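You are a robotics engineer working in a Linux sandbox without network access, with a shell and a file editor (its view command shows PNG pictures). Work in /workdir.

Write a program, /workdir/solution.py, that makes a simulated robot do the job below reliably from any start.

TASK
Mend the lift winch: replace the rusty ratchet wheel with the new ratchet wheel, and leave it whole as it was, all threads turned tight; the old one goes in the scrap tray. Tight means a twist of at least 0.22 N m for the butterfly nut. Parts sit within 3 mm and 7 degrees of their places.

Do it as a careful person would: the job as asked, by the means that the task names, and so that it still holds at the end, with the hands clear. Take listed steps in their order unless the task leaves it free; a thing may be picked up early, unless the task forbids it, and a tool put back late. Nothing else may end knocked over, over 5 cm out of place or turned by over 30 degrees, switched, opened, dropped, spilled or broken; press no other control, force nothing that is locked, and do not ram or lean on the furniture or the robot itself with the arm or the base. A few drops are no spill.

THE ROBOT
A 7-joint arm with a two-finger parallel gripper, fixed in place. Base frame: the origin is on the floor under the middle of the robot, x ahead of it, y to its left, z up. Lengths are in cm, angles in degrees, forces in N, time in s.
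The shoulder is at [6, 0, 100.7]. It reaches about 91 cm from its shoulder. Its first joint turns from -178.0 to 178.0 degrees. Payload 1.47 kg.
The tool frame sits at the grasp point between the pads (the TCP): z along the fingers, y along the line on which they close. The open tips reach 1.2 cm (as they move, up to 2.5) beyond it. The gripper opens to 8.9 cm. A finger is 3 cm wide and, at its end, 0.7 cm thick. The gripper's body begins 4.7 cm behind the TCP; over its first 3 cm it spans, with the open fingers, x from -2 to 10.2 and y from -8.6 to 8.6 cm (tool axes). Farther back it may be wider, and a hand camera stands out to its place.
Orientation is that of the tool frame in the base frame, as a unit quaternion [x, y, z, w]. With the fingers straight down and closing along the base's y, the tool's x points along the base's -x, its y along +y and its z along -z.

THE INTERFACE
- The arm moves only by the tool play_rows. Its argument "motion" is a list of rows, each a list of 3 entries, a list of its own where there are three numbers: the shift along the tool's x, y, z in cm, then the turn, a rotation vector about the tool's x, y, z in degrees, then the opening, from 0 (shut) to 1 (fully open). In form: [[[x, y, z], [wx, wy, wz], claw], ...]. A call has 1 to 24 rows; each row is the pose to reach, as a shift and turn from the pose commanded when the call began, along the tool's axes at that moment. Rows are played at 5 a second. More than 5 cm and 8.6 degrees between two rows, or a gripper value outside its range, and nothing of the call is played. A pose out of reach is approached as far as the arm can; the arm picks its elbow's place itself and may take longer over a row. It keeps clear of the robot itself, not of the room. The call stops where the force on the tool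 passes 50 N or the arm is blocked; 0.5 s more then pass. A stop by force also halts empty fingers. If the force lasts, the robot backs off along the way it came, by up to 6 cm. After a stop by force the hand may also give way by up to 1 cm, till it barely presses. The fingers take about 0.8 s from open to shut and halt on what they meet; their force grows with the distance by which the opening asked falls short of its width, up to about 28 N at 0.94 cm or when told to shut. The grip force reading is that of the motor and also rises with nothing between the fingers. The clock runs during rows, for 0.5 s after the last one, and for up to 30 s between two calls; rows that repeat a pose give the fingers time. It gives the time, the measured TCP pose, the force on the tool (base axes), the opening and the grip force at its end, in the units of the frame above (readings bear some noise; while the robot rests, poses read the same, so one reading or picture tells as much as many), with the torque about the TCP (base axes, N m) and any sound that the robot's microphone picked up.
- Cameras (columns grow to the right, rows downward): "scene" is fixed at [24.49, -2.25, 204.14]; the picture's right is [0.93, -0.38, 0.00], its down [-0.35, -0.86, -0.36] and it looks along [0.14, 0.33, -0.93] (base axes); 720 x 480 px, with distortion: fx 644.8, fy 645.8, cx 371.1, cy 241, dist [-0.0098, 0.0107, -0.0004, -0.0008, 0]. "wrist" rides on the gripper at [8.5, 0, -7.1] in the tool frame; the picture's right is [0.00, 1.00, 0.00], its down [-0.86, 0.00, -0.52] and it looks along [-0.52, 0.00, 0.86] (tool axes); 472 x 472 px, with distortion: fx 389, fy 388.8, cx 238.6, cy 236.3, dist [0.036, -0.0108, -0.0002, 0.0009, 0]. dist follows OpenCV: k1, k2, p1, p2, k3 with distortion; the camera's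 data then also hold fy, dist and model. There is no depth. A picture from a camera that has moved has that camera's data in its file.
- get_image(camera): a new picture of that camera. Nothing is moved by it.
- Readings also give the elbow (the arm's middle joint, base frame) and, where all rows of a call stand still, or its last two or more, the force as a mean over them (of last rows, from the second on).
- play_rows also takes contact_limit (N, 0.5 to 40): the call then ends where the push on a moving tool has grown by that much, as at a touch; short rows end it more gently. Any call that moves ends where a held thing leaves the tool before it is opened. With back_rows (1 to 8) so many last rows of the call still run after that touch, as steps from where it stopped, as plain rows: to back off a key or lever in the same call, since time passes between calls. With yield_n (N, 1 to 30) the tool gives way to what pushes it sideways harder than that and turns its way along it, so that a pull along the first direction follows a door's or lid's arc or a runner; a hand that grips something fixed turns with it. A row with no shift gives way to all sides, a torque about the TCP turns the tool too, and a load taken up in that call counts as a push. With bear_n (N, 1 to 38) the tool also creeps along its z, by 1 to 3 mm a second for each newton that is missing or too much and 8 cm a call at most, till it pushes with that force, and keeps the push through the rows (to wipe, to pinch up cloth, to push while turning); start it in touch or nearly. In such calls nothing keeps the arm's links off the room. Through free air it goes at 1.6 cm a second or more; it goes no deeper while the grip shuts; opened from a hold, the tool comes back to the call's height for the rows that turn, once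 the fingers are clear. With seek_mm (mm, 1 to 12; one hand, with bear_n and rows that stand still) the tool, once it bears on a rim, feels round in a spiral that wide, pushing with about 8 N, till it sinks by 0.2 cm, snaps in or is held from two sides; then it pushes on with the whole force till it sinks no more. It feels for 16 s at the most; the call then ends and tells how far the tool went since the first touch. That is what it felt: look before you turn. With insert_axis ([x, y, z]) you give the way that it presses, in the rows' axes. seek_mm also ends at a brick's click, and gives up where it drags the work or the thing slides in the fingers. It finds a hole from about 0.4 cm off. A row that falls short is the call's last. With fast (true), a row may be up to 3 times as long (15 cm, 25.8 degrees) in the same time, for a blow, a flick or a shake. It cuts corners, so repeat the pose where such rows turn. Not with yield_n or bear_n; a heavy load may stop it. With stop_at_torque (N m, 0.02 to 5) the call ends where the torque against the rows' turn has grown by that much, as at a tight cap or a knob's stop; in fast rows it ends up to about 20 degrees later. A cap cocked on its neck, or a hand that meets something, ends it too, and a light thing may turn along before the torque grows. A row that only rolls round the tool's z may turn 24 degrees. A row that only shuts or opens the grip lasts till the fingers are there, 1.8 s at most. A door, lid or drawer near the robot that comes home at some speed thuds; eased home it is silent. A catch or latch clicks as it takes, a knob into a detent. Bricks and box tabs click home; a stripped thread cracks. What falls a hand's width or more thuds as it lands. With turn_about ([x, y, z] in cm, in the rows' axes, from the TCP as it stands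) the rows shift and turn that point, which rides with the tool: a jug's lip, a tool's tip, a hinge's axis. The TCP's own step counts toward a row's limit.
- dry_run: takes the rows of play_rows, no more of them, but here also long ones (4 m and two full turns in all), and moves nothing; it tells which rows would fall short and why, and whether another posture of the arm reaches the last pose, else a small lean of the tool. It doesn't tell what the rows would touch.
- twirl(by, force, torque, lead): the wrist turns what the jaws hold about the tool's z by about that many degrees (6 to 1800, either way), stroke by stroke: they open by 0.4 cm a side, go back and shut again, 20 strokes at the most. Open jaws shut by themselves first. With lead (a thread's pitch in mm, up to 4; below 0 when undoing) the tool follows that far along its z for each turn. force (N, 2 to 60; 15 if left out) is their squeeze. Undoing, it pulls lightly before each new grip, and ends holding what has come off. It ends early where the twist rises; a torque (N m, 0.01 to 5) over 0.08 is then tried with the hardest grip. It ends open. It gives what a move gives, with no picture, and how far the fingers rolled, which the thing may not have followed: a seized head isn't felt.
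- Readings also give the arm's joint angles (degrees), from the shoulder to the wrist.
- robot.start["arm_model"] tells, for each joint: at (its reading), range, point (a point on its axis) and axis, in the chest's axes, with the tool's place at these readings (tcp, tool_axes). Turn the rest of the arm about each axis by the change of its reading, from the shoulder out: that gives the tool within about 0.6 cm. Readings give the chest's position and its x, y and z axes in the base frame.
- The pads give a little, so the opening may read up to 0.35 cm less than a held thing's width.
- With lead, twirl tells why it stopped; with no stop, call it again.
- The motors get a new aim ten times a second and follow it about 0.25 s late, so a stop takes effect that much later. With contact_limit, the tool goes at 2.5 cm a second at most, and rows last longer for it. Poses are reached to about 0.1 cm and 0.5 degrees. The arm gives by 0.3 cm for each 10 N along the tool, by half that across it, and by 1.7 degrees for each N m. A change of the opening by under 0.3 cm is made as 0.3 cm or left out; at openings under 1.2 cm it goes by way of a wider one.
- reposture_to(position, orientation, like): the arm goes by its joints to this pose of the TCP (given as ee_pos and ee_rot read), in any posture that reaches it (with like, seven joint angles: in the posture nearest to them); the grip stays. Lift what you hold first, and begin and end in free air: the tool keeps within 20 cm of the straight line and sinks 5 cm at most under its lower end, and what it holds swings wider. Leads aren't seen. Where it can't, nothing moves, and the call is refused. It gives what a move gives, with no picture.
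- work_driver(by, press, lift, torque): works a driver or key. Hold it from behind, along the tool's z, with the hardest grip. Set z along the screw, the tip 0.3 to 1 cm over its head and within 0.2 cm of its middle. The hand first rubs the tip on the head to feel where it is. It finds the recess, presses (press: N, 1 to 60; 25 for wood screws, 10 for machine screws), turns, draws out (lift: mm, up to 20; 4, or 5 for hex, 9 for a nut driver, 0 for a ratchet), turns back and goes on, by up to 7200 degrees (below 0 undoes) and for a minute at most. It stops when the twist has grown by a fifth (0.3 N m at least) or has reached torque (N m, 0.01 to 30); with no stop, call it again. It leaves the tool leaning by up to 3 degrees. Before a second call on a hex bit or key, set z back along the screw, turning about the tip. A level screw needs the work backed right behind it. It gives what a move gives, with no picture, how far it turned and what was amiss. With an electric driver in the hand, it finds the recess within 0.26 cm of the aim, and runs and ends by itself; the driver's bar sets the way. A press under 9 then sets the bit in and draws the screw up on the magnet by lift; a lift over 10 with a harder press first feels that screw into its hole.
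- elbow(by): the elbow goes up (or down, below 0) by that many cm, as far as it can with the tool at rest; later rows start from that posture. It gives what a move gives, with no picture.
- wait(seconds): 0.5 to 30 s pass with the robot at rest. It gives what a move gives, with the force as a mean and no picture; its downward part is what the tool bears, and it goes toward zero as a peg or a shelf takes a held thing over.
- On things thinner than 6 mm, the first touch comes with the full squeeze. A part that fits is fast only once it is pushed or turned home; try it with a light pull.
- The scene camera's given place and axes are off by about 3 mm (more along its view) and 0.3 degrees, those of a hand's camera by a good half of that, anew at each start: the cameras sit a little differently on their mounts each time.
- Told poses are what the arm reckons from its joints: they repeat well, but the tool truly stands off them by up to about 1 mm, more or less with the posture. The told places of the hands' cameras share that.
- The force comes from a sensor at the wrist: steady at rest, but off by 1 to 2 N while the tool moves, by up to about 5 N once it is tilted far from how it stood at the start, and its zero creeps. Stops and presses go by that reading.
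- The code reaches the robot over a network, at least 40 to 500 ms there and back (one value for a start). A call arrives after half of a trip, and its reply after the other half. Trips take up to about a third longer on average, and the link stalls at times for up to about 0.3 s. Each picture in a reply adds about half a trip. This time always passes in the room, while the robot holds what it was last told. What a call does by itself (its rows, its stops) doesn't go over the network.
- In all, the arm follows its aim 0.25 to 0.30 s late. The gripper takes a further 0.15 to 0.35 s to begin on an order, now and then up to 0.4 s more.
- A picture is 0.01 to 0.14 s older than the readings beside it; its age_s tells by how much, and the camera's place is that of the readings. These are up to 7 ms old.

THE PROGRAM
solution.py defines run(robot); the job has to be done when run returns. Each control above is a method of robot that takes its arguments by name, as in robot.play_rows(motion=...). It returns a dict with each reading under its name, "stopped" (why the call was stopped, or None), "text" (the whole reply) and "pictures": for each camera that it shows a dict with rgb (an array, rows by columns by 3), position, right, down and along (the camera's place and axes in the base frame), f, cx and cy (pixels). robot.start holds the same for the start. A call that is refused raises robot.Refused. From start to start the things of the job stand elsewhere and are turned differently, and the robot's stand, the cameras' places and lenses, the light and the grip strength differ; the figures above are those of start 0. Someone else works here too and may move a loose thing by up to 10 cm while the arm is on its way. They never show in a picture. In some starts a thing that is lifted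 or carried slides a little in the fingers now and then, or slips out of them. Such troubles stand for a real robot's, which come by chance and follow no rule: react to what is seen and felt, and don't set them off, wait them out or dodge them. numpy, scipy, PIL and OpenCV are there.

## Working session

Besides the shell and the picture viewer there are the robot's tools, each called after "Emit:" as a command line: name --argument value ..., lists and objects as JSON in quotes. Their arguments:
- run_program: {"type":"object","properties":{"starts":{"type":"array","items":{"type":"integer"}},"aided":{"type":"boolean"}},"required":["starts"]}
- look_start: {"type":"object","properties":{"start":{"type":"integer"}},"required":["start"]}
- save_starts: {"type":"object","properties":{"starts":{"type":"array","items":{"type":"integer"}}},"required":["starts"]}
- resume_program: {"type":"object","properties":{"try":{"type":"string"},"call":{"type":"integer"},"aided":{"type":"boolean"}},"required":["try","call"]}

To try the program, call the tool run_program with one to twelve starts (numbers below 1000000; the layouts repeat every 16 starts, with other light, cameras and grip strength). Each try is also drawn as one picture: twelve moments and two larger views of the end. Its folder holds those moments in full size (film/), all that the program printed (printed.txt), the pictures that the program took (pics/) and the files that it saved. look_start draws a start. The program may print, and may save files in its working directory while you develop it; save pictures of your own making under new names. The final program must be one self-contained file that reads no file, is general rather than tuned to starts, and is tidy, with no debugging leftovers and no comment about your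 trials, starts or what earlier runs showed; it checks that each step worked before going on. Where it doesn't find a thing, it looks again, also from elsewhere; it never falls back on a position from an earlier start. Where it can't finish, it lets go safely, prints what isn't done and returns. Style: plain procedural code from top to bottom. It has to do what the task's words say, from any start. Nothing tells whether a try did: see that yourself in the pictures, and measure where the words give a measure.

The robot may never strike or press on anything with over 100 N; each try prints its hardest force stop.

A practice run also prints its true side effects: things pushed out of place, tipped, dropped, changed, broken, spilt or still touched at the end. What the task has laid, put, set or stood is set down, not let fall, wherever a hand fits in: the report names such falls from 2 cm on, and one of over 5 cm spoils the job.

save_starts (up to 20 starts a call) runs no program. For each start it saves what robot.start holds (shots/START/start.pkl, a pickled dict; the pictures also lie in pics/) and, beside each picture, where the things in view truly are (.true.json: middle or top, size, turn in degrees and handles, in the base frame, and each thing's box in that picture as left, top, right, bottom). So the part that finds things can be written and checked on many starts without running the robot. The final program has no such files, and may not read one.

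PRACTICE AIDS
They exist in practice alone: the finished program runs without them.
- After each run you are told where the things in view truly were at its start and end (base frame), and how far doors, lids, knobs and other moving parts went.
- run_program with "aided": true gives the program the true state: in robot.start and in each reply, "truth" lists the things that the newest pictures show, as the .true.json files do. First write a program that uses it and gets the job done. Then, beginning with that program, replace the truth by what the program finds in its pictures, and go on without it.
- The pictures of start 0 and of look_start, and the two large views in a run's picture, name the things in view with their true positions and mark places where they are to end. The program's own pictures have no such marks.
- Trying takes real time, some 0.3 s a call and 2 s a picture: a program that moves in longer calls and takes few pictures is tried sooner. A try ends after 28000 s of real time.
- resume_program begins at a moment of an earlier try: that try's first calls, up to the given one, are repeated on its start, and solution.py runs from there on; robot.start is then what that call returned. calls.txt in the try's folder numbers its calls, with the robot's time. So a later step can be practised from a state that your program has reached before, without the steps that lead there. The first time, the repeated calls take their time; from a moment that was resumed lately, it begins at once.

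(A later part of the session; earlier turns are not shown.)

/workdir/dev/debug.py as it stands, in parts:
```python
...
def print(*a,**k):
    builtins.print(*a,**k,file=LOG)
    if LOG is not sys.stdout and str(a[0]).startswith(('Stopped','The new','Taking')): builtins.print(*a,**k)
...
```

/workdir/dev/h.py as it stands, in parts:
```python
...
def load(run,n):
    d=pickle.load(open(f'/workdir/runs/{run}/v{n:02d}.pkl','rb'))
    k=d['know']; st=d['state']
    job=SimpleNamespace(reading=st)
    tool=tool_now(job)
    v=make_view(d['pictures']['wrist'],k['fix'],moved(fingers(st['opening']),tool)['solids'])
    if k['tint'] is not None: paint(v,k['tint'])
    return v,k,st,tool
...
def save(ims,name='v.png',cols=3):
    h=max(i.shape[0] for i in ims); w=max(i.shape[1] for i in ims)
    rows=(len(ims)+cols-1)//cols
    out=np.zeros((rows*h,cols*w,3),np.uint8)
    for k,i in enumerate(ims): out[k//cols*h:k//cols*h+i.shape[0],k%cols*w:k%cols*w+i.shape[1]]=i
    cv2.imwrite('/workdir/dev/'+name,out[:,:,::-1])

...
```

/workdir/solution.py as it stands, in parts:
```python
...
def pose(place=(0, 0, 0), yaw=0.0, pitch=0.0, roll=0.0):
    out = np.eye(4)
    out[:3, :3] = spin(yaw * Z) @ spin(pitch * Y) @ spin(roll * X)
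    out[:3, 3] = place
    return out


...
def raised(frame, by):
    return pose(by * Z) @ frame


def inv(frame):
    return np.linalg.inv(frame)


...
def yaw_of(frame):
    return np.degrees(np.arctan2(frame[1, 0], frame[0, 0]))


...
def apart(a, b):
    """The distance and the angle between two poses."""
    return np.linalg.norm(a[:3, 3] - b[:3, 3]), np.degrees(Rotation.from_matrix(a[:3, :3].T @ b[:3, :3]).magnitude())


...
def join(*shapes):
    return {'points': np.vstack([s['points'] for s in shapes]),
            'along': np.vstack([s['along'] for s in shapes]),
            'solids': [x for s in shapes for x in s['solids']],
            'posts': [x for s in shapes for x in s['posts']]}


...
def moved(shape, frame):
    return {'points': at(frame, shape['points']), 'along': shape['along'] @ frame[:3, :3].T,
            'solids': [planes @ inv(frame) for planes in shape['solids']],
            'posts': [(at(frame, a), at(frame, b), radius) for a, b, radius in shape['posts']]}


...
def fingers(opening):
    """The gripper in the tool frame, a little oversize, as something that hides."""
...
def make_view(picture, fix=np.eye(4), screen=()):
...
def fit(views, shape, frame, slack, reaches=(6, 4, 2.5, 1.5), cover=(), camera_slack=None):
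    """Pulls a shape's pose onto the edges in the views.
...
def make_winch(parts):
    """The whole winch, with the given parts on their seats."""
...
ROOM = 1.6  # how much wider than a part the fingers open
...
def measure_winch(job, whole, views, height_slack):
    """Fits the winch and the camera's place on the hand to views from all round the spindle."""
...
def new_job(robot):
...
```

View /workdir/runs/024_start151/film.png

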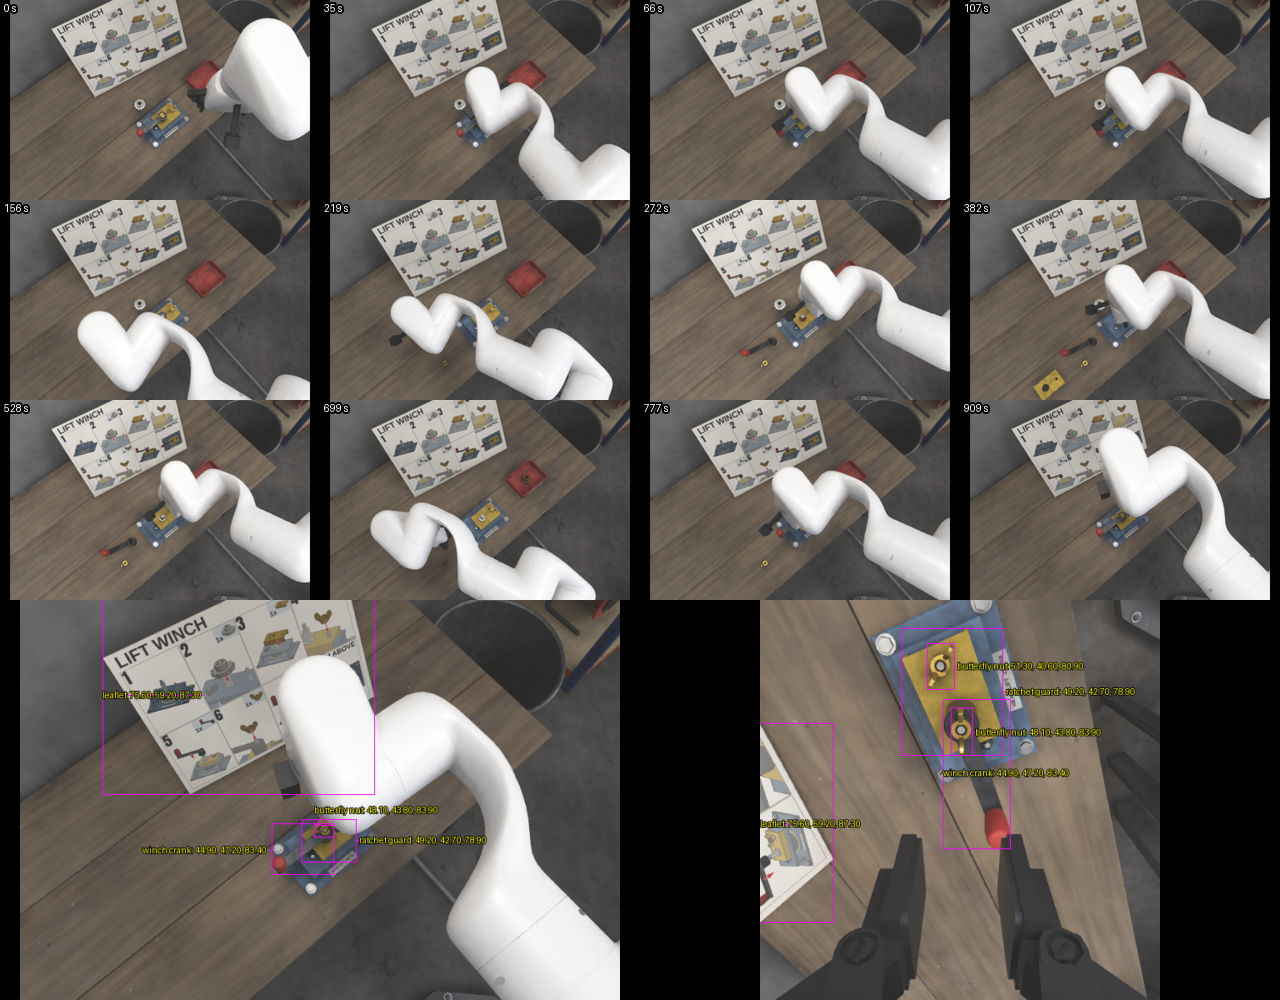

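View /workdir/runs/024_start146/film.png

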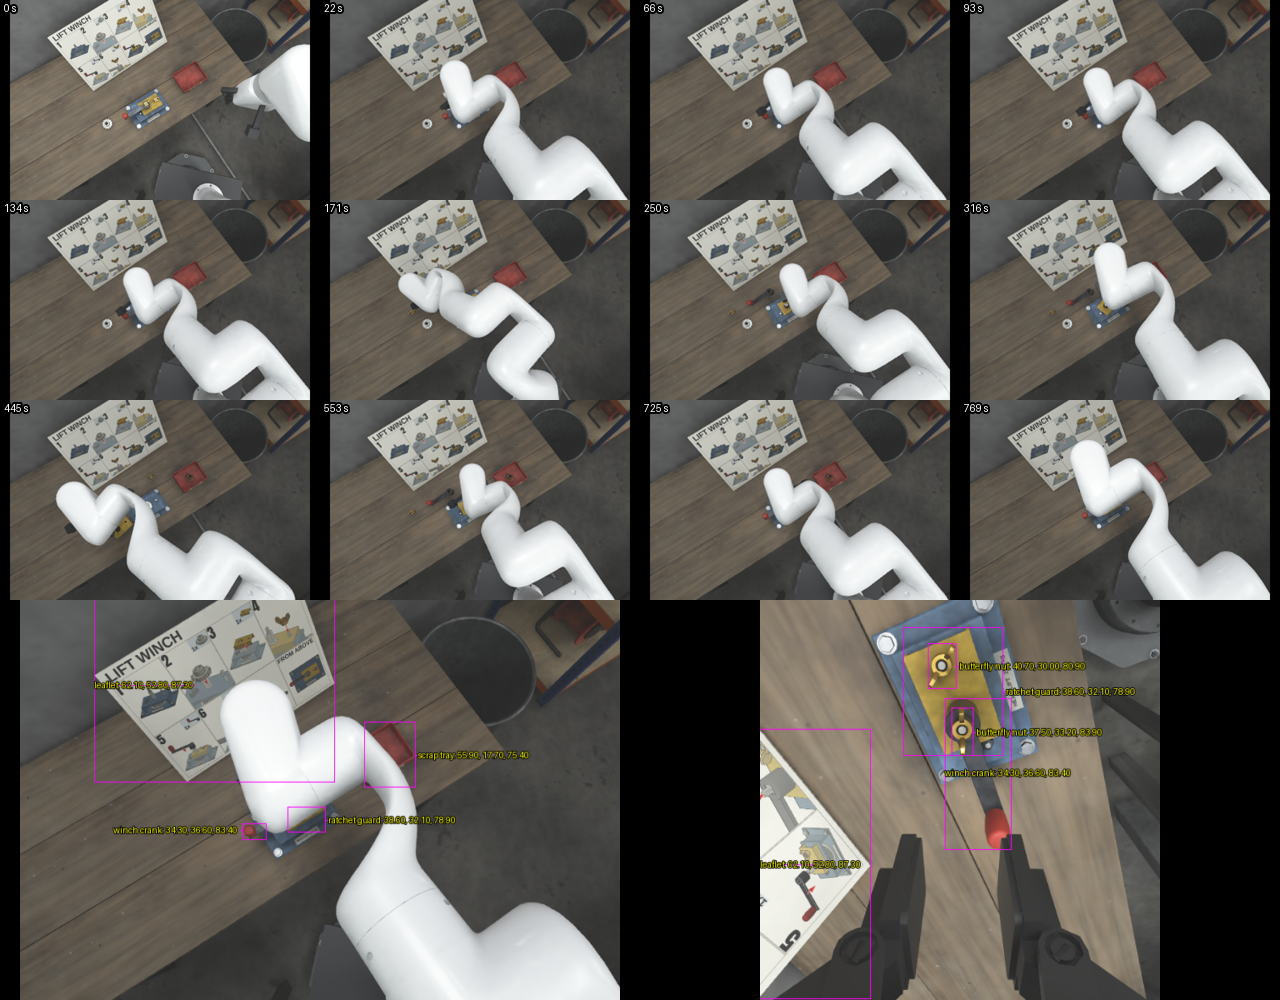

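```bash
cd /workdir/runs && python3 - <<'E'
from PIL import Image, ImageDraw
import glob
fs=sorted(glob.glob('/workdir/runs/024_start144/pics/*wrist.png'))[-20:]
W=Image.new('RGB',(5*320,4*320))
for k,f in enumerate(fs):
    im=Image.open(f).convert('RGB').resize((320,320)); ImageDraw.Draw(im).text((4,4),f[-13:-10],fill=(0,255,0))
    W.paste(im,(320*(k%5),320*(k//5)))
W.save('/workdir/dev/v144.png')
E
```

```text
(no output)
```

View /workdir/dev/v144.png

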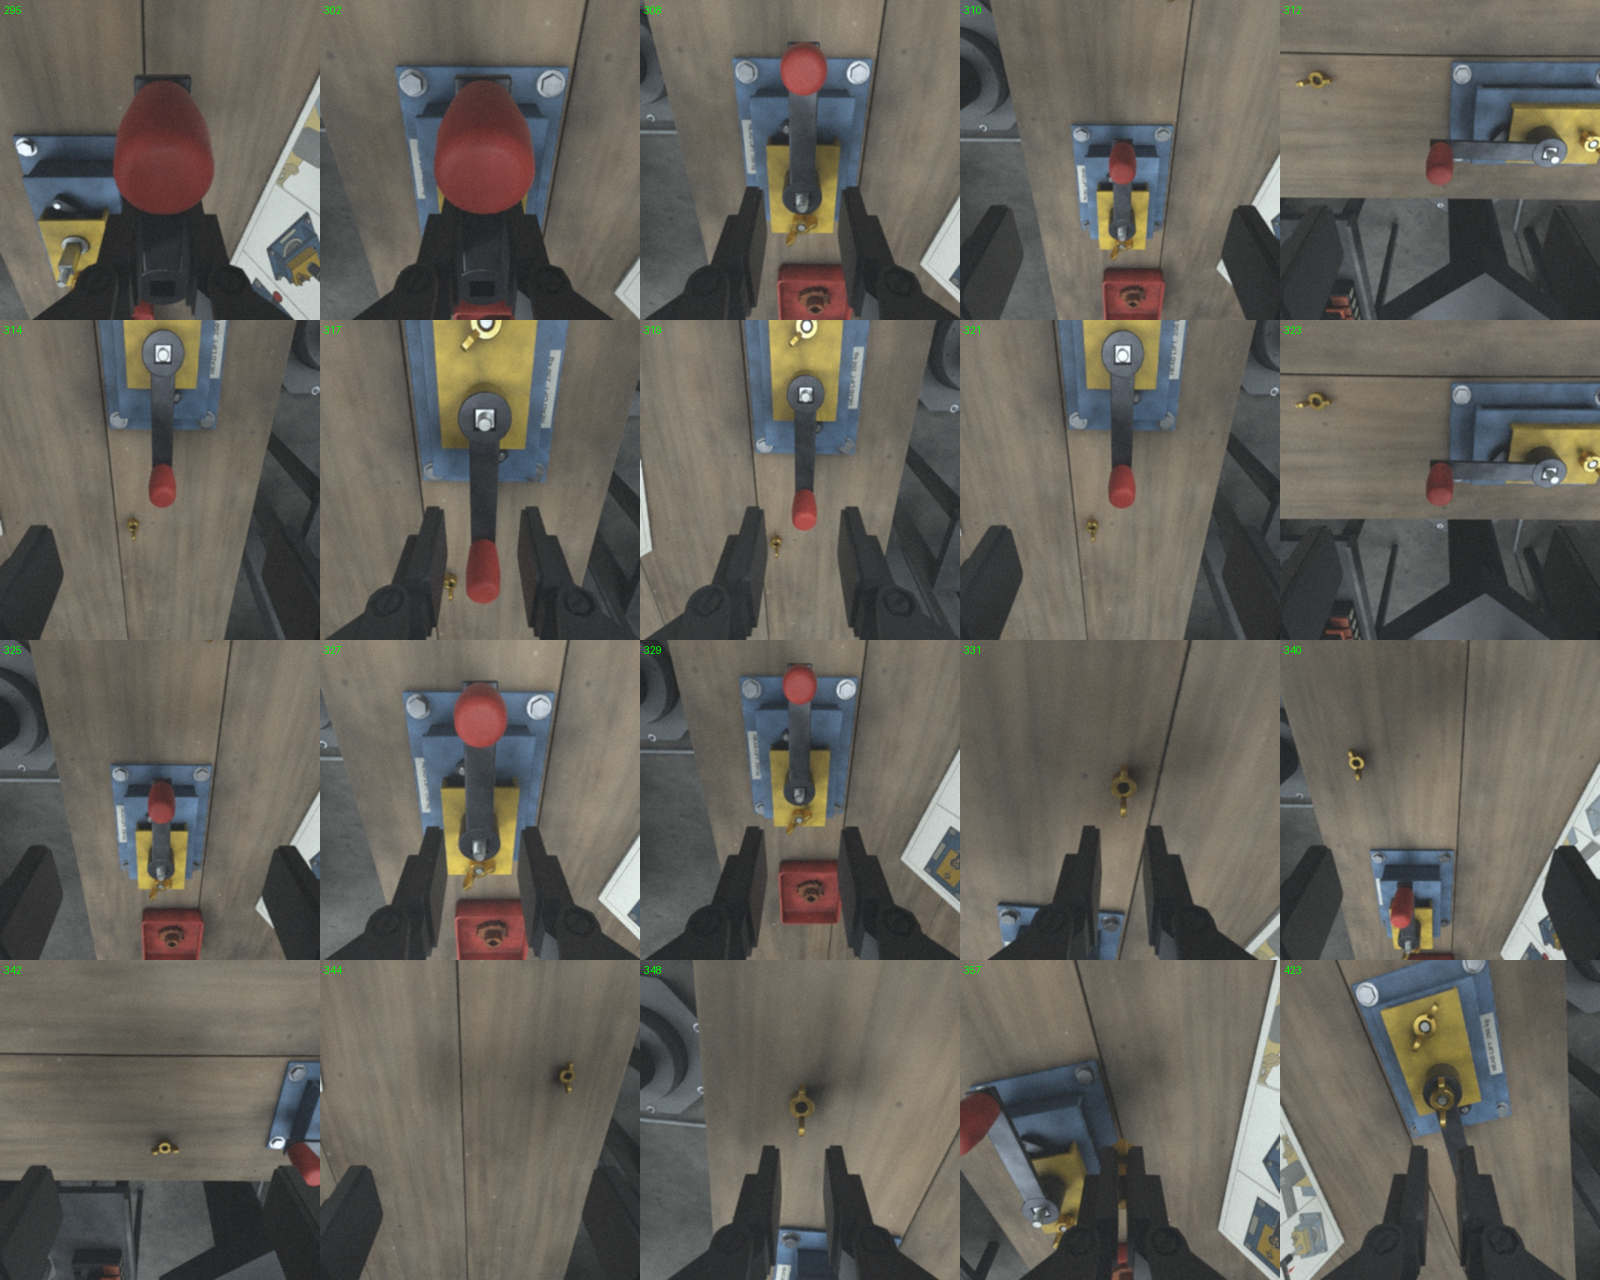

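```bash
cd /workdir/dev && cat models.py | sed -n 1,155p; ls ../runs/024_start144/pics | head -24
```

```text
# ---------------------------------------------------------------- the winch and its parts
# The winch's frame lies on the table under the spindle, with x toward the guard's stud.
# A part's frame lies at the bottom of its bore (for the guard: under its large hole).

DIRECTIONS = np.array([spin(137.5 * k * Z) @ [np.sqrt(1 - z * z), 0, z]
                       for k, z in enumerate(np.linspace(-0.99, 0.99, 80))])


def base_shape():
    shapes = [prism(oblong(-8.5, 8.5, -5.98, 5.98), 0, 0.45), prism(oblong(-6.2, 6.6, -4.17, 4.17), 3.56, 3.98),
              solid(oblong(-5.8, 6.0, -3.9, 3.9), 0.4, 3.7), wire(level(oblong(-3.04, 3.04, -5.75, -4.3), 0.45)),
              solid(oblong(-0.6, 0.6, -0.6, 0.6), 4, 8.6), wire(level(oblong(-0.5, 0.5, -0.5, 0.5), 8.8)),
              post(0, 0, 0.31, 8.6, 9.97, 12, False), post(4.6, 0, 0.31, 4, 7.03, 12, False)]
    for x in (-7.45, 7.45):
        for y in (-4.84, 4.84):
            shapes += [wire(level(circle(x, y, 0.96), 0.65), 9), solid(circle(x, y, 0.8, 8), 0.4, 1.15)]
    return join(*shapes)


def wheel_shape():
    angle = np.radians(np.repeat(np.arange(12) * 30.0, 2) + np.tile([0, 1.6], 12))
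    teeth = np.tile([2.426, 1.965], 12)[:, None] * np.column_stack([np.cos(angle), np.sin(angle)])
    shapes = [solid(np.array([[0, 0], teeth[k - 1], teeth[k]]), 0, 0.82) for k in range(0, 24, 2)]
    shapes += [wire(level(teeth, z), 0.25) for z in (0, 0.82)]
    shapes += [wire(level(oblong(-0.625, 0.625, -0.625, 0.625), z), 0.1) for z in (0, 2.2)]
    return join(solid(teeth[1::2], 0, 0.82), post(0, 0, 1.19, 0.82, 2.2), *shapes)


def guard_shape():
    top = oblong(-3, 6.2, -2.9, 2.9)
    shapes = [wire(level(top, 1.9)), solid(top, 1.6, 1.9)]
    shapes += [wire(level(hole, z), 9) for hole in (circle(0, 0, 1.28), circle(4.6, 0, 0.478, 12)) for z in (1.6, 1.9)]
    for y in (-2.9, 2.9):
        shapes += [solid(oblong(-3, 6.2, *sorted([y, 0.9 * y])), 0, 1.9),
                   wire([[-3, y, 1.9], [-3, y, 0], [6.2, y, 0], [6.2, y, 1.9]], closed=False)]
    return join(*shapes)


def crank_shape():
    bore = [wire(level(oblong(-0.63, 0.63, -0.63, 0.63), z), 0.2) for z in (0, 2.62)]
    return join(post(0, 0, 1.46, 0, 2.62), prism(oblong(-10.46, -1.0, -0.88, 0.88), 2.14, 2.56), *bore,
                post(-9.47, 0, 1.12, 3.3, 5.8, foot=False), solid(circle(-9.47, 0, 1.0, 12), 2.56, 6.5))


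def nut_shape():
    outline = np.array([[0.81, 0.06], [1.84, 1.22], [1.78, 1.86], [1.64, 2.08], [1.02, 1.96], [0.6, 1.0]])
    ribs = [wire([[x, z, -0.19], [x, z, 0.19]], 0.12, closed=False) for x, z in outline[[1, 3, 4]]]
    wing = moved(join(prism(outline, -0.19, 0.19, 0.15), *ribs), pose(roll=90))
    bore = [wire(level(circle(0, 0, 0.49, 16), z), 9) for z in (0, 1.07)]
    return join(wing, moved(wing, pose(yaw=180)), post(0, 0, 0.83, 0, 1.07), *bore)


def tray_shape():
    rims = [wire(level(oblong(-x, x, -y, y), z)) for x, y, z in ((6.48, 4.99, 2.8), (6.25, 4.76, 2.8), (6.48, 4.99, 0))]
    walls = [moved(solid(oblong(*wall), 0, 2.8), pose(yaw=yaw)) for yaw in (0, 180)
             for wall in ((6.25, 6.48, -4.99, 4.99), (-6.48, 6.48, 4.76, 4.99))]
    return join(solid(oblong(-6.3, 6.3, -4.8, 4.8), 0, 0.4), *rims, *walls)


def sights(shape, middle, gap):
    """What a shape shows toward each of the DIRECTIONS: 48 edge points, the same a little farther
    along their edges, and 24 points that lie a gap outside its outline."""
    out = []
    for direction in DIRECTIONS:
        eye = middle + 30 * direction
        points, along = visible_edges(shape, eye)
        across = gap * unit(np.cross(along, direction))
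        beside = np.vstack([points + across, points - across])
        beside = beside[~hidden(2 * beside - eye, eye, shape['solids'], -0.5 * gap)]
        out.append(np.vstack([some[np.linspace(0, len(some) - 1, n).astype(int)]
                              for some, n in ((points, 48), (points + 0.1 * along, 48), (beside, 24))]))
    return np.array(out)


def thing(name, shape, spots, period, tip=0.0, **facts):
    """All that is known of a thing.

    spots: its colours, each with points that show it; period: the turn after which it looks the same;
    tip: its pitch when it stands on the table; twins: poses in which it looks nearly the same;
    seat: its pose on the winch; entry, clear: the heights over the seat at which it goes on, and is clear;
    grips: tool poses in which it can be put on; width: its width in them;
    pinches: (middle, closing direction, width) by which it can be taken when it lies askew;
    frame: its pose, if known; mounted: it's on its seat; fallen: it may lie any way up;
    dropped: it has slipped from the fingers since it was last laid down."""
    spots = [(colour, np.asarray(points, float)) for colour, points in spots]
    body = np.vstack([shape['points'], *(points for _, points in spots)])
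    middle = spots[0][1].mean(axis=0)
    size = np.linalg.norm(body - body.mean(axis=0), axis=1).max()
    facts = dict(threaded=False, round=False, pinches=[], twins=[]) | facts
    return SimpleNamespace(name=name, shape=shape, spots=spots, period=period, body=body, middle=middle, size=size,
                           upright=pose(pitch=tip), sights=sights(shape, middle, 0.25 + 0.05 * size), frame=None,
                           last_seen=None, mounted=False, fallen=False, dropped=False, regripped=False, **facts)


def resting(thing, frame):
    """The pose, turned like the frame, in which a thing lies on the level z = 0 with its middle over the origin."""
    return pose(-np.append(at(frame, thing.middle)[:2], at(frame, thing.body)[:, 2].min())) @ frame


def make_wheel(name, colour):
    body = np.vstack([level(circle(0, 0, 1.6, 12), 0.6), level(circle(0, 0, 0.95, 6), 1.8)])
    grips = [pose(yaw=heading) @ pose([0, 0, 1.0 + 1.5 * np.sin(np.radians(lean))], pitch=-lean) @ hand([0, 0, 2.51])
             for lean in (0, 12, 24) for heading in range(0, 360, 15)]
    pinches = [([0, 0, z], spin(angle * Z) @ X, width)
               for z, width in ((0.41, 4.8), (1.7, 2.38)) for angle in range(0, 180, 30)] + [([0, 0, 1.1], Z, 2.2)]
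    return thing(name, wheel_shape(), [(colour, body)], 90, seat=pose([0, 0, 4]), entry=4.8, clear=6.0, grips=grips,
                 width=2.33, pinches=pinches, round=True, twins=[pose(yaw=30), pose(yaw=60)])


def make_guard():
    top = [[x, y, 1.75] for x in (-2.5, -1, 1, 2.5, 4, 5.7) for y in (-2.4, -1.6, 1.6, 2.4)]
    pinches = [([x, 0, 0.95], Y, 5.81) for x in (1.6, -1, 4.2)] + [([1.6, y, 0.95], Z, 1.9) for y in (-2, 2)]
    pinches += [([x, y, 0.6], Y, 0.3) for x in (1.6, -2, 5.2) for y in (-2.75, 2.75)]
    return thing('ratchet guard', guard_shape(), [('yellow', top)], 360, seat=pose([0, 0, 4]), entry=1.5, clear=6.0,
                 grips=[hand([1.6, 0, 2.45]), hand([1.6, 0, 2.45], 180)], width=5.81, pinches=pinches,
                 twins=[pose(3.2 * X, 180)])


def make_crank():
    handle = [[-9.47 + x, y, z] for x, y in circle(0, 0, 0.7, 4) for z in (3.5, 5, 6.4)]
    steel = np.vstack([level(circle(0, 0, 1.1, 6), 1.8), [[x, 0, 2.35] for x in range(-7, -1)]])
    pinches = [([-9.47, 0, 4.9], X, 2.24), ([-4.3, 0, 2.35], Y, 1.8),
               ([-4.3, 0, 2.35], Z, 0.42), ([0, 0, 1.2], X, 2.92)]
    return thing('crank', crank_shape(), [('red', handle), ('dark', steel)], 360, tip=-12.8, seat=pose([0, 0, 6.2]),
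                 entry=2.6, clear=3.8, grips=[hand([-3.9, 0, 3.72]), hand([-3.9, 0, 3.72], 180)], width=1.8,
                 pinches=pinches)


def make_nut(name, seat):
    wings = [[x, 0, abs(x) + 0.15] for x in (-1.6, -1.3, -1, 1, 1.3, 1.6)]
    body = np.vstack([level(circle(0, 0, 0.65, 6), 0.9), wings])
    pinches = [([0, 0, 1.3], X, 3.68), ([0, 0, 1.04], Z, 2.08), ([0, 0, 0.53], Y, 1.66)]
    pinches += [([x, 0, 1.55], Y, 0.4) for x in (-1.35, 1.35)]
    return thing(name, nut_shape(), [('yellow', body)], 180, seat=pose(seat), entry=0.4, clear=0.5,
                 grips=[hand([0, 0, 3.7]), hand([0, 0, 3.7], 180)], width=0.41, pinches=pinches, threaded=True)


def make_tray():
    floor = [[x, y, 0.3] for x in (-5.8, -3, 3, 5.8) for y in (-4.3, 0, 4.3)]
    rim = [[x, y, 2.6] for x in (-6, 0, 6) for y in (-4.7, 4.7)]
    return thing('scrap tray', tray_shape(), [('red', floor + rim)], 180,
                 grips=[hand([0, 0, 9], heading) for heading in range(0, 360, 30)], width=7.2)


def make_winch(parts):
    """The whole winch, with the given parts on their seats."""
    guard = [[x, y, 5.9] for x in (-2, 0, 2, 4, 5.7) for y in (-2.3, 2.3)]
    plate = [[x, y, 0.45] for x in (-5.5, -4, 4, 5.5) for y in (-5.3, 5.3)] + \
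            [[x, y, 0.45] for x in (-7.8, 7.8) for y in (-3, -1.5, 1.5, 3)] + \
            [[x, y, 4] for x in (-5.3, -2, 2, 5) for y in (-3.6, 3.6)]
    handle = [[-9.47, 0, z] for z in (10, 11, 12)]
    shape = join(base_shape(), *(moved(part.shape, part.seat) for part in parts))
    return thing('winch', shape, [('yellow', guard), ('blue', plate), ('red', handle)], 360)
000_scene.json
000_scene.png
000_wrist.json
000_wrist.png
002_scene.json
002_scene.png
007_wrist.json
007_wrist.png
010_wrist.json
010_wrist.png
012_wrist.json
012_wrist.png
015_wrist.json
015_wrist.png
017_wrist.json
017_wrist.png
020_wrist.json
020_wrist.png
075_wrist.json
075_wrist.png
091_wrist.json
091_wrist.png
140_wrist.json
140_wrist.png
```

```bash
cd /workdir/dev && cat > t27.py <<'E'
import sys,glob,json,pickle,numpy as np
from PIL import Image
from multiprocessing import Pool
sys.path.insert(0,'/workdir')
from solution import *
CAM=np.eye(4); CAM[:3,:3]=Rotation.from_matrix(np.column_stack([[0,1,0],[-.86,0,-.52],[-.52,0,.86]])).as_matrix(); CAM[:3,3]=[8.5,0,-7.1]
SP={2:(37.5,33.2,-45),3:(37.5,40.3,-45),4:(44.6,33.2,-45),5:(41,29.7,-45),6:(36.8,-33.9,-135),7:(48.1,43.8,-45),8:(51.6,40.3,-45),9:(41,43.8,-45),10:(60,-8,-90),11:(44.6,33.2,-45),12:(48.1,50.9,-45),13:(48.1,43.8,-45),14:(44.6,40.3,-45),15:(65,2,-90),0:(37.5,40.3,-45),1:(48.1,36.8,-45)}
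def pic(f):
    j=json.load(open(f[:-3]+'json')); j['rgb']=np.array(Image.open(f).convert('RGB')); return j
def view_of(f,opening,fix=np.eye(4)):
    p=pic(f); v=make_view(p); tool=v['told']@inv(CAM)
    return make_view(p,fix,moved(fingers(opening),tool)['solids']),tool
def prepare(d):
    s=int(d.split('start')[1]); x,y,yaw=SP[s%16]
    fs=sorted(glob.glob(d+'/pics/*wrist.png'))
    job=new_job(SimpleNamespace(start=dict(opening=8.88,ee_pos=[0,0,0],ee_rot=[0,1,0,0])))
    job.winch=pose([x,y,74],yaw)
    k=[i for i,f in enumerate(fs) if int(f[-13:-10])<30][-5:]
    views=[view_of(fs[i],8.88)[0] for i in k]
    measure_winch(job,make_winch([job.guard,job.crank,job.guard_nut,job.crank_nut]),views,0)
    out=[]
    for f in fs[k[-1]+1:]:
        if int(f[-13:-10])<180: continue
        _,tool=view_of(f,1)
        local=inv(job.winch)@tool
        for part in (job.new_wheel,job.guard,job.guard_nut,job.crank,job.crank_nut):
            want=(part.seat@part.grips[0])[:3,3]+7*Z
            off=local[:3,3]-want
            if np.hypot(*off[:2])<(1.3 if part.round else 0.6) and (abs(off[2])<0.6 or (part is job.crank and 0<off[2]<6.5)):
                out.append((f,part.name,off))
    return job,out
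def one(d):
    job,out=prepare(d); rows=[]
    for f,name,off in out:
        part=next(t for t in job.things if t.name==name)
        view,tool=view_of(f,1.3 if part.threaded else part.width+ROOM,job.fix)
        seat=job.winch@part.seat
        if part.threaded: seat=pose(seat[:3,3],yaw_of(tool))
        cover=moved(job.base,job.winch)['solids']
        frame,edges=max((fit([view],part.shape,raised(seat,rise),[0.1,0.1,0.5,2,2,3],cover=cover) for rise in (0,.5,1,1.8)),key=merit_of)
        o=inv(seat)@frame
        rows.append(f"{d[-3:]} {f[-13:-10]} {name:14s} up{off[2]:5.1f} edges {edges:.2f} shift {apart(frame,seat)[0]:.2f} angle {apart(frame,seat)[1]:.1f} {o[:3,3].round(2)} {Rotation.from_matrix(o[:3,:3]).as_euler('ZYX',degrees=True).round(1)}")
    return rows
if __name__=='__main__':
    ds=sorted(sum((glob.glob(f'/workdir/runs/{r}_start*') for r in sys.argv[1:]),[]))
    with Pool(4) as p: rows=sum(p.map(one,ds),[])
    open('/tmp/t27.txt','w').write('\n'.join(rows)+'\n')
E
time python3 t27.py 023 024; grep ' crank   ' /tmp/t27.txt
```

```text
130 360 crank          up -0.1 edges 0.76 shift 0.18 angle 0.5 [-0.06  0.03  0.17] [-0.1 -0.4 -0.3]
131 318 crank          up -0.1 edges 0.73 shift 0.12 angle 0.2 [-0.04  0.02  0.11] [-0.   0.1 -0.1]
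132 326 crank          up -0.1 edges 0.77 shift 0.13 angle 0.5 [-0.06  0.05  0.1 ] [-0.1 -0.4 -0.2]
133 407 crank          up -0.0 edges 0.81 shift 0.22 angle 0.9 [-0.01  0.05  0.22] [-0.2 -0.2 -0.9]
134 360 crank          up -0.1 edges 0.71 shift 0.20 angle 0.3 [-0.05  0.06  0.19] [-0.1 -0.  -0.3]
135 314 crank          up  0.0 edges 0.76 shift 0.16 angle 0.5 [-0.07  0.02  0.15] [-0.1 -0.  -0.5]
136 314 crank          up -0.0 edges 0.81 shift 0.17 angle 0.3 [-0.    0.04  0.16] [ 0.   0.1 -0.2]
137 372 crank          up -0.1 edges 0.81 shift 0.31 angle 0.2 [0.04 0.03 0.3 ] [-0.1  0.1 -0.1]
138 400 crank          up  0.2 edges 0.75 shift 0.13 angle 0.5 [-0.05 -0.02  0.12] [-0.1 -0.2 -0.4]
139 323 crank          up -0.2 edges 0.75 shift 0.15 angle 0.2 [-0.06  0.03  0.13] [ 0.  -0.1 -0.2]
140 309 crank          up -0.1 edges 0.76 shift 0.16 angle 0.2 [-0.05  0.03  0.15] [ 0.   0.2 -0.1]
141 333 crank          up  0.1 edges 0.76 shift 0.12 angle 0.7 [-0.04  0.02  0.11] [-0.2 -0.6  0.1]
142 314 crank          up -0.1 edges 0.73 shift 0.16 angle 0.5 [-0.07  0.02  0.15] [ 0.  -0.3 -0.4]
143 337 crank          up -0.2 edges 0.81 shift 0.12 angle 0.3 [0.01 0.   0.12] [-0.   0.2 -0.2]
144 308 crank          up  0.0 edges 0.65 shift 0.06 angle 0.3 [-0.03  0.02  0.05] [0.  0.2 0.1]
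144 319 crank          up  5.8 edges 0.82 shift 0.39 angle 0.7 [-0.01  0.02  0.39] [-0.1 -0.6  0. ]
144 329 crank          up  5.8 edges 0.76 shift 0.11 angle 1.8 [-0.05  0.01  0.1 ] [-0.1 -1.8 -0.1]
145 303 crank          up -0.1 edges 0.74 shift 0.19 angle 0.7 [-0.05  0.06  0.18] [ 0.2 -0.2 -0.6]
146 357 crank          up -0.0 edges 0.73 shift 0.11 angle 0.4 [-0.05  0.04  0.09] [-0.1 -0.4 -0.1]
147 311 crank          up -0.1 edges 0.72 shift 0.16 angle 0.1 [-0.06  0.    0.15] [-0.1 -0.1 -0. ]
148 316 crank          up -0.0 edges 0.76 shift 0.13 angle 0.4 [-0.04  0.03  0.12] [ 0.  -0.1 -0.4]
149 328 crank          up -0.1 edges 0.79 shift 0.31 angle 0.1 [ 0.04 -0.    0.31] [-0.1  0.  -0.1]
150 337 crank          up -0.0 edges 0.74 shift 0.12 angle 0.5 [-0.05 -0.    0.11] [-0.   0.4 -0.3]
151 408 crank          up  0.0 edges 0.78 shift 0.20 angle 0.3 [-0.05  0.    0.19] [ 0.  -0.2 -0.3]
152 323 crank          up -0.2 edges 0.76 shift 0.15 angle 0.1 [-0.04  0.04  0.14] [ 0.  -0.  -0.1]
153 309 crank          up -0.2 edges 0.82 shift 0.40 angle 0.3 [0.05 0.03 0.39] [-0.1  0.3  0.1]
real	0m56.307s
user	1m47.772s
sys	0m1.097s
```

```bash
cd /workdir/runs && grep -h '^seated crank ' 02[012]_start*/log.txt | cut -c1-150 | head -50; echo; grep -v ' crank   ' /tmp/t27.txt | awk '{print}' | sort -k3,4 | cut -c1-110 | awk 'NR%3==0'
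```

```text
seated crank [-0.06  0.04  0.08] ypr [-0.1 -0.1 -0.7] 0.77 
seated crank [-0.05  0.03  0.17] ypr [ 0.  -0.2 -0.4] 0.78 
seated crank [-0.05 -0.03  0.11] ypr [-0.2 -0.2  0.6] 0.73 
seated crank [-0.06  0.09  0.15] ypr [ 0.  -0.1 -0.4] 0.81 
seated crank [-0.06 -0.06  0.18] ypr [-0.1 -0.1  0.3] 0.71 
seated crank [-0.06 -0.02  0.15] ypr [ 0.1  0.1 -0.2] 0.8 
seated crank [-0.05  0.07  0.16] ypr [-0.1 -0.2 -0.6] 0.72 
seated crank [-0.05 -0.04  0.01] ypr [-0.4 -0.8  0.3] 0.74 
seated crank [-0.05 -0.01  0.24] ypr [-0. -0.  0.] 0.78 
seated crank [-0.05  0.08  0.19] ypr [-0.1 -0.1 -0.3] 0.85 
seated crank [-0.05 -0.04  0.13] ypr [ 0.1 -0.2 -0. ] 0.74 
seated crank [ 0.01 -0.    0.37] ypr [-0.  -1.4  0.1] 0.83 
seated crank [-0.07  0.02  0.09] ypr [-0.1 -0.7  0. ] 0.76 [([44.8, 47.2, 83.4], -45.0, 2)]
seated crank [ 0.01 -0.01  0.14] ypr [-0.1  0.3  0.2] 0.79 [([41.2, 43.6, 83.4], -45.0, 2)]
seated crank [-0.06  0.01  0.06] ypr [-0.  -0.7  0.1] 0.75 [([65.0, 6.7, 83.4], -90.0, 2)]
seated crank [-0.04  0.09  0.1 ] ypr [-0.  -0.6 -0.6] 0.75 [([44.8, 40.1, 83.4], -45.0, 2)]
seated crank [0.01 0.04 0.15] ypr [-0.1  0.4 -0.4] 0.82 [([34.2, 43.6, 83.4], -45.0, 2)]
seated crank [ 0.02 -0.    0.19] ypr [-0.1  0.5  0.4] 0.81 [([41.3, 36.6, 83.4], -45.0, 2)]
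seated crank [-0.05 -0.04  0.04] ypr [ 0.  -0.2  0. ] 0.71 [([37.7, 33.0, 83.4], -45.0, 2)]
seated crank [0.04 0.03 0.42] ypr [-0.2 -0.  -0.2] 0.8 [([41.2, 36.5, 83.4], -45.0, 2)]
seated crank [0.03 0.07 0.17] ypr [-0.   0.2 -1. ] 0.81 [([65.0, 6.7, 83.4], -90.0, 2)]
seated crank [0.02 0.   0.12] ypr [-0.1  0.5  0. ] 0.78 [([34.2, 43.6, 83.4], -45.0, 2)]
seated crank [0.04 0.01 0.39] ypr [-0.1 -0.4 -0.3] 0.85 [([44.8, 54.2, 83.4], -45.0, 2)]
seated crank [-0.04  0.03  0.02] ypr [ 0.4 -0.8 -0.4] 0.74 [([40.1, -30.6, 83.4], -135.0, 2)]
seated crank [0.01 0.07 0.14] ypr [-0.2  0.4 -0.8] 0.79 [([44.8, 47.1, 83.4], -45.0, 2)]
seated crank [0.   0.05 0.17] ypr [-0.2  0.2 -0.5] 0.8 [([44.8, 47.1, 83.4], -45.0, 2)]
seated crank [0.02 0.06 0.22] ypr [-0.1  0.  -0.5] 0.83 [([48.3, 43.6, 83.4], -45.0, 2)]
seated crank [-0.07  0.03  0.1 ] ypr [ 0.1  0.4 -0.5] 0.8 [([37.7, 47.2, 83.4], -45.0, 2)]
seated crank [0.04 0.1  0.43] ypr [-0.2  0.1 -1. ] 0.8 [([60.0, -3.3, 83.4], -90.0, 2)]
seated crank [0.03 0.09 0.4 ] ypr [ 0.  -0.1 -1. ] 0.8 [([41.3, 36.6, 83.4], -45.0, 2)]
seated crank [-0.07  0.05  0.1 ] ypr [-0.  -0.4 -0.4] 0.77 [([44.8, 54.2, 83.4], -45.0, 2)]
seated crank [ 0.   -0.02  0.12] ypr [-0.   0.1  0.2] 0.79 [([44.8, 47.2, 83.4], -45.0, 2)]
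seated crank [-0.06 -0.    0.14] ypr [0.  0.1 0.1] 0.7 [([41.3, 43.6, 83.4], -45.0, 2)]
seated crank [0.02 0.   0.42] ypr [-0.1 -0.3  0. ] 0.81 [([34.2, 43.6, 83.4], -45.0, 2)]
seated crank [-0.03  0.09  0.17] ypr [-0.   0.1 -0.7] 0.83 [([44.8, 40.1, 83.4], -45.0, 2)]

132 391 crank's nut    up  0.1 edges 0.87 shift 0.04 angle 2.0 [-0.01 -0.01  0.04] [ 2.  -0.2  0.2]
135 379 crank's nut    up  0.0 edges 0.80 shift 0.12 angle 1.6 [ 0.   -0.    0.12] [ 1.6  0.2 -0.1]
138 509 crank's nut    up  0.1 edges 0.81 shift 0.24 angle 1.6 [0.02 0.02 0.24] [1.6 0.2 0.1]
141 398 crank's nut    up -0.0 edges 0.85 shift 0.03 angle 1.7 [0.01 0.02 0.02] [1.7 0.3 0.2]
144 423 crank's nut    up  0.1 edges 0.76 shift 0.02 angle 1.8 [ 0.01 -0.01 -0.01] [1.7 0.4 0.3]
147 376 crank's nut    up  0.1 edges 0.81 shift 0.09 angle 2.1 [0.   0.02 0.09] [2.  0.4 0.1]
150 402 crank's nut    up  0.0 edges 0.82 shift 0.03 angle 2.4 [ 0.01  0.   -0.02] [2.4 0.3 0.1]
153 380 crank's nut    up  0.1 edges 0.92 shift 0.03 angle 2.0 [-0.   -0.02  0.01] [ 1.9 -0.1  0. ]
132 307 guard's nut    up  0.0 edges 0.87 shift 0.06 angle 1.0 [ 0.01  0.   -0.06] [1.  0.  0.2]
135 291 guard's nut    up -0.0 edges 0.87 shift 0.07 angle 0.4 [ 0.01  0.03 -0.06] [ 0.4  0.2 -0.2]
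138 368 guard's nut    up  0.2 edges 0.93 shift 0.02 angle 0.6 [ 0.    0.01 -0.01] [ 0.6 -0.   0. ]
141 301 guard's nut    up  0.1 edges 0.84 shift 0.07 angle 0.3 [0.03 0.02 0.06] [ 0.3  0.  -0. ]
144 285 guard's nut    up  0.1 edges 0.80 shift 0.03 angle 0.2 [ 0.   -0.    0.03] [ 0.1 -0.1 -0.1]
147 292 guard's nut    up  0.1 edges 0.84 shift 0.01 angle 0.7 [-0.01  0.01  0.01] [ 0.6 -0.1 -0.2]
150 319 guard's nut    up  0.1 edges 0.86 shift 0.02 angle 0.5 [ 0.    0.01 -0.02] [ 0.5 -0.1  0.1]
153 289 guard's nut    up  0.2 edges 0.87 shift 0.05 angle 0.4 [-0.   -0.05  0.01] [ 0.3 -0.2  0.1]
132 216 new wheel      up -0.1 edges 0.83 shift 0.05 angle 0.7 [-0.03  0.02 -0.05] [ 0.4 -0.6 -0.1]
135 203 new wheel      up -0.5 edges 0.82 shift 0.02 angle 0.7 [-0.01  0.02  0.  ] [ 0.4 -0.5 -0.2]
138 264 new wheel      up  0.2 edges 0.75 shift 0.09 angle 0.9 [ 0.01 -0.01  0.09] [-0.8 -0.   0.2]
141 207 new wheel      up -0.4 edges 0.76 shift 0.07 angle 0.5 [-0.02  0.02  0.06] [ 0.2 -0.2  0.3]
144 195 new wheel      up -0.1 edges 0.77 shift 0.03 angle 0.5 [-0.02  0.01 -0.01] [-0.  -0.4 -0.3]
147 198 new wheel      up -0.1 edges 0.81 shift 0.04 angle 0.4 [-0.02  0.02  0.03] [ 0.2 -0.3 -0.3]
150 212 new wheel      up -0.1 edges 0.81 shift 0.07 angle 1.0 [-0.03  0.01  0.06] [ 0.8 -0.6  0. ]
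153 199 new wheel      up -0.1 edges 0.81 shift 0.09 angle 0.8 [0.03 0.07 0.05] [ 0.  -0.2 -0.8]
132 235 ratchet guard  up -0.0 edges 0.97 shift 0.07 angle 0.6 [-0.06  0.02  0.01] [-0.1 -0.5 -0.2]
135 222 ratchet guard  up -0.0 edges 0.96 shift 0.10 angle 0.5 [-0.01  0.08  0.05] [-0.2 -0.2 -0.4]
138 284 ratchet guard  up  0.0 edges 0.87 shift 0.13 angle 0.6 [-0.1   0.06  0.06] [ 0.1  0.4 -0.4]
141 227 ratchet guard  up -0.0 edges 0.89 shift 0.08 angle 0.5 [-0.03 -0.01  0.07] [ 0.   0.5 -0.1]
145 219 ratchet guard  up -0.1 edges 0.93 shift 0.10 angle 0.6 [-0.08  0.06 -0.02] [-0.3 -0.4 -0.2]
148 230 ratchet guard  up -0.1 edges 0.89 shift 0.09 angle 0.8 [0.03 0.09 0.01] [-0.1  0.6 -0.4]
151 239 ratchet guard  up -0.0 edges 0.97 shift 0.09 angle 0.4 [-0.07 -0.01  0.06] [ 0.4 -0.2  0.1]
```

```bash
cd /workdir/dev && cat > t28.py <<'E'
from t27 import *
def two(d):
    job,out=prepare(d); rows=[]
    for f,name,off in out:
        part=next(t for t in job.things if t.name==name)
        view,tool=view_of(f,1.3 if part.threaded else part.width+ROOM,job.fix)
        seat=job.winch@part.seat
        if part.threaded: seat=pose(seat[:3,3],yaw_of(tool))
        cover=moved(job.base,job.winch)['solids']
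        for low in (0,0.7,1.2,2.0,2.6):
            s=raised(seat,-low)
            fits=[fit([view],part.shape,raised(s,rise),[0.1,0.1,0.5,2,2,3],cover=cover if low==0 else ()) for rise in (0,.5,1,1.8)]
            rows.append((d[-3:],f[-13:-10],name,low,[(apart(fr,s)[0],apart(fr,s)[1],e) for fr,e in fits]))
    return rows
if __name__=='__main__':
    ds=sorted(sum((glob.glob(f'/workdir/runs/{r}_start*') for r in sys.argv[1:]),[]))
    with Pool(4) as p: rows=sum(p.map(two,ds),[])
    pickle.dump(rows,open('/tmp/t28.pkl','wb'))
E
time python3 t28.py 023 024; python3 - <<'E'
import pickle,collections
rows=pickle.load(open('/tmp/t28.pkl','rb'))
for r in rows:
    if r[2]=='crank' and r[3]==0: print(r[0],r[1],' | '.join(f'{s:.2f} {a:.1f} {e:.2f}' for s,a,e in r[4]))
for bonus in (0,0.1,0.2,0.3):
    c=collections.Counter(); n=collections.Counter(); worst=collections.defaultdict(float)
    for r in rows:
        s,a,e=max(r[4],key=lambda f:f[2]-bonus*min(f[0],0.5))
        ok=e>=0.4 and s<=0.45 and a<=5
        n[r[2],r[3]]+=1; c[r[2],r[3]]+=ok
        if r[3]==0: worst[r[2]]=max(worst[r[2]],s)
    print('bonus',bonus,{k:round(v,2) for k,v in worst.items()})
    for name in sorted({k[0] for k in n}): print('  ',name,[f'{low}: {c[name,low]}/{n[name,low]}' for low in (0,0.7,1.2,2.0,2.6)])
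E
```

```text
130 360 0.14 0.5 0.76 | 0.18 0.5 0.76 | 0.78 0.7 0.56 | 1.57 0.3 0.42
131 318 0.12 0.2 0.73 | 0.14 0.2 0.73 | 0.77 0.8 0.59 | 1.61 0.8 0.34
132 326 0.13 0.5 0.77 | 0.12 0.4 0.76 | 0.85 0.8 0.53 | 1.88 0.8 0.31
133 407 0.22 0.9 0.81 | 0.29 0.9 0.81 | 0.37 0.9 0.79 | 0.73 1.1 0.64
134 360 0.18 0.4 0.70 | 0.20 0.3 0.71 | 0.90 1.4 0.59 | 1.62 0.4 0.30
135 314 0.16 0.8 0.74 | 0.16 0.5 0.76 | 0.73 0.6 0.58 | 1.70 0.6 0.34
136 314 0.17 0.3 0.81 | 0.25 0.4 0.78 | 0.33 0.4 0.79 | 0.99 1.8 0.51
137 372 0.15 0.1 0.80 | 0.23 0.2 0.80 | 0.31 0.2 0.81 | 0.74 1.8 0.64
138 400 0.09 0.5 0.73 | 0.13 0.5 0.75 | 0.77 0.7 0.59 | 1.74 1.0 0.36
139 323 0.15 0.2 0.75 | 0.17 0.2 0.75 | 0.77 1.0 0.60 | 1.52 1.1 0.29
140 309 0.16 0.2 0.76 | 0.18 0.2 0.76 | 0.89 0.9 0.57 | 1.80 0.7 0.32
141 333 0.12 0.7 0.76 | 0.19 0.6 0.73 | 0.84 0.5 0.60 | 1.67 0.7 0.36
142 314 0.11 0.5 0.73 | 0.16 0.5 0.73 | 0.77 0.4 0.59 | 1.56 0.4 0.36
143 337 0.12 0.3 0.81 | 0.19 0.3 0.80 | 0.28 0.3 0.79 | 0.79 2.2 0.65
144 308 0.06 0.3 0.65 | 0.13 0.5 0.61 | 0.75 0.5 0.61 | 1.51 0.7 0.40
144 319 0.22 0.7 0.81 | 0.39 0.7 0.82 | 0.57 0.5 0.79 | 1.01 0.4 0.71
144 329 0.11 1.8 0.76 | 0.08 0.3 0.67 | 1.02 0.6 0.57 | 1.62 0.5 0.49
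145 303 0.12 0.7 0.72 | 0.19 0.7 0.74 | 0.80 0.9 0.55 | 1.67 0.5 0.28
146 357 0.11 0.4 0.73 | 0.15 0.3 0.72 | 0.77 0.8 0.54 | 1.98 1.0 0.29
147 311 0.14 0.1 0.72 | 0.16 0.1 0.72 | 0.72 0.4 0.62 | 1.79 0.3 0.37
148 316 0.13 0.4 0.76 | 0.17 0.4 0.75 | 0.73 0.4 0.55 | 1.65 0.7 0.28
149 328 0.18 0.1 0.78 | 0.25 0.1 0.78 | 0.31 0.1 0.79 | 0.71 1.3 0.70
150 337 0.12 0.4 0.73 | 0.12 0.5 0.74 | 0.78 0.4 0.57 | 1.57 0.4 0.38
151 408 0.17 0.4 0.77 | 0.20 0.3 0.78 | 0.82 0.9 0.68 | 1.67 0.2 0.32
152 323 0.15 0.1 0.76 | 0.17 0.2 0.76 | 0.77 0.4 0.59 | 1.55 0.4 0.34
153 309 0.22 0.1 0.79 | 0.30 0.2 0.79 | 0.40 0.3 0.82 | 0.84 2.5 0.63
bonus 0 {'new wheel': np.float64(0.16), 'ratchet guard': np.float64(0.14), "guard's nut": np.float64(0.17), 'crank': np.float64(0.4), "crank's nut": np.float64(0.29)}
   crank ['0: 26/26', '0.7: 0/26', '1.2: 0/26', '2.0: 0/26', '2.6: 0/26']
   crank's nut ['0: 24/24', '0.7: 0/24', '1.2: 0/24', '2.0: 0/24', '2.6: 0/24']
   guard's nut ['0: 24/24', '0.7: 0/24', '1.2: 0/24', '2.0: 0/24', '2.6: 0/24']
   new wheel ['0: 24/24', '0.7: 0/24', '1.2: 0/24', '2.0: 0/24', '2.6: 0/24']
   ratchet guard ['0: 23/23', '0.7: 0/23', '1.2: 0/23', '2.0: 0/23', '2.6: 0/23']
bonus 0.1 {'new wheel': np.float64(0.16), 'ratchet guard': np.float64(0.14), "guard's nut": np.float64(0.14), 'crank': np.float64(0.4), "crank's nut": np.float64(0.28)}
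   crank ['0: 26/26', '0.7: 0/26', '1.2: 0/26', '2.0: 0/26', '2.6: 0/26']
   crank's nut ['0: 24/24', '0.7: 0/24', '1.2: 0/24', '2.0: 0/24', '2.6: 0/24']
   guard's nut ['0: 24/24', '0.7: 0/24', '1.2: 0/24', '2.0: 0/24', '2.6: 0/24']
   new wheel ['0: 24/24', '0.7: 0/24', '1.2: 0/24', '2.0: 0/24', '2.6: 0/24']
   ratchet guard ['0: 23/23', '0.7: 0/23', '1.2: 0/23', '2.0: 0/23', '2.6: 0/23']
bonus 0.2 {'new wheel': np.float64(0.16), 'ratchet guard': np.float64(0.14), "guard's nut": np.float64(0.07), 'crank': np.float64(0.22), "crank's nut": np.float64(0.14)}
   crank ['0: 26/26', '0.7: 0/26', '1.2: 0/26', '2.0: 0/26', '2.6: 0/26']
   crank's nut ['0: 24/24', '0.7: 0/24', '1.2: 0/24', '2.0: 0/24', '2.6: 0/24']
   guard's nut ['0: 24/24', '0.7: 0/24', '1.2: 0/24', '2.0: 0/24', '2.6: 0/24']
   new wheel ['0: 24/24', '0.7: 0/24', '1.2: 0/24', '2.0: 0/24', '2.6: 0/24']
   ratchet guard ['0: 23/23', '0.7: 0/23', '1.2: 0/23', '2.0: 0/23', '2.6: 0/23']
bonus 0.3 {'new wheel': np.float64(0.12), 'ratchet guard': np.float64(0.14), "guard's nut": np.float64(0.07), 'crank': np.float64(0.22), "crank's nut": np.float64(0.12)}
   crank ['0: 26/26', '0.7: 0/26', '1.2: 0/26', '2.0: 0/26', '2.6: 0/26']
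   crank's nut ['0: 24/24', '0.7: 0/24', '1.2: 0/24', '2.0: 0/24', '2.6: 0/24']
   guard's nut ['0: 24/24', '0.7: 0/24', '1.2: 0/24', '2.0: 0/24', '2.6: 0/24']
   new wheel ['0: 24/24', '0.7: 0/24', '1.2: 0/24', '2.0: 0/24', '2.6: 0/24']
   ratchet guard ['0: 23/23', '0.7: 0/23', '1.2: 0/23', '2.0: 0/23', '2.6: 0/23']
real	1m8.373s
user	2m13.970s
sys	0m0.802s
```

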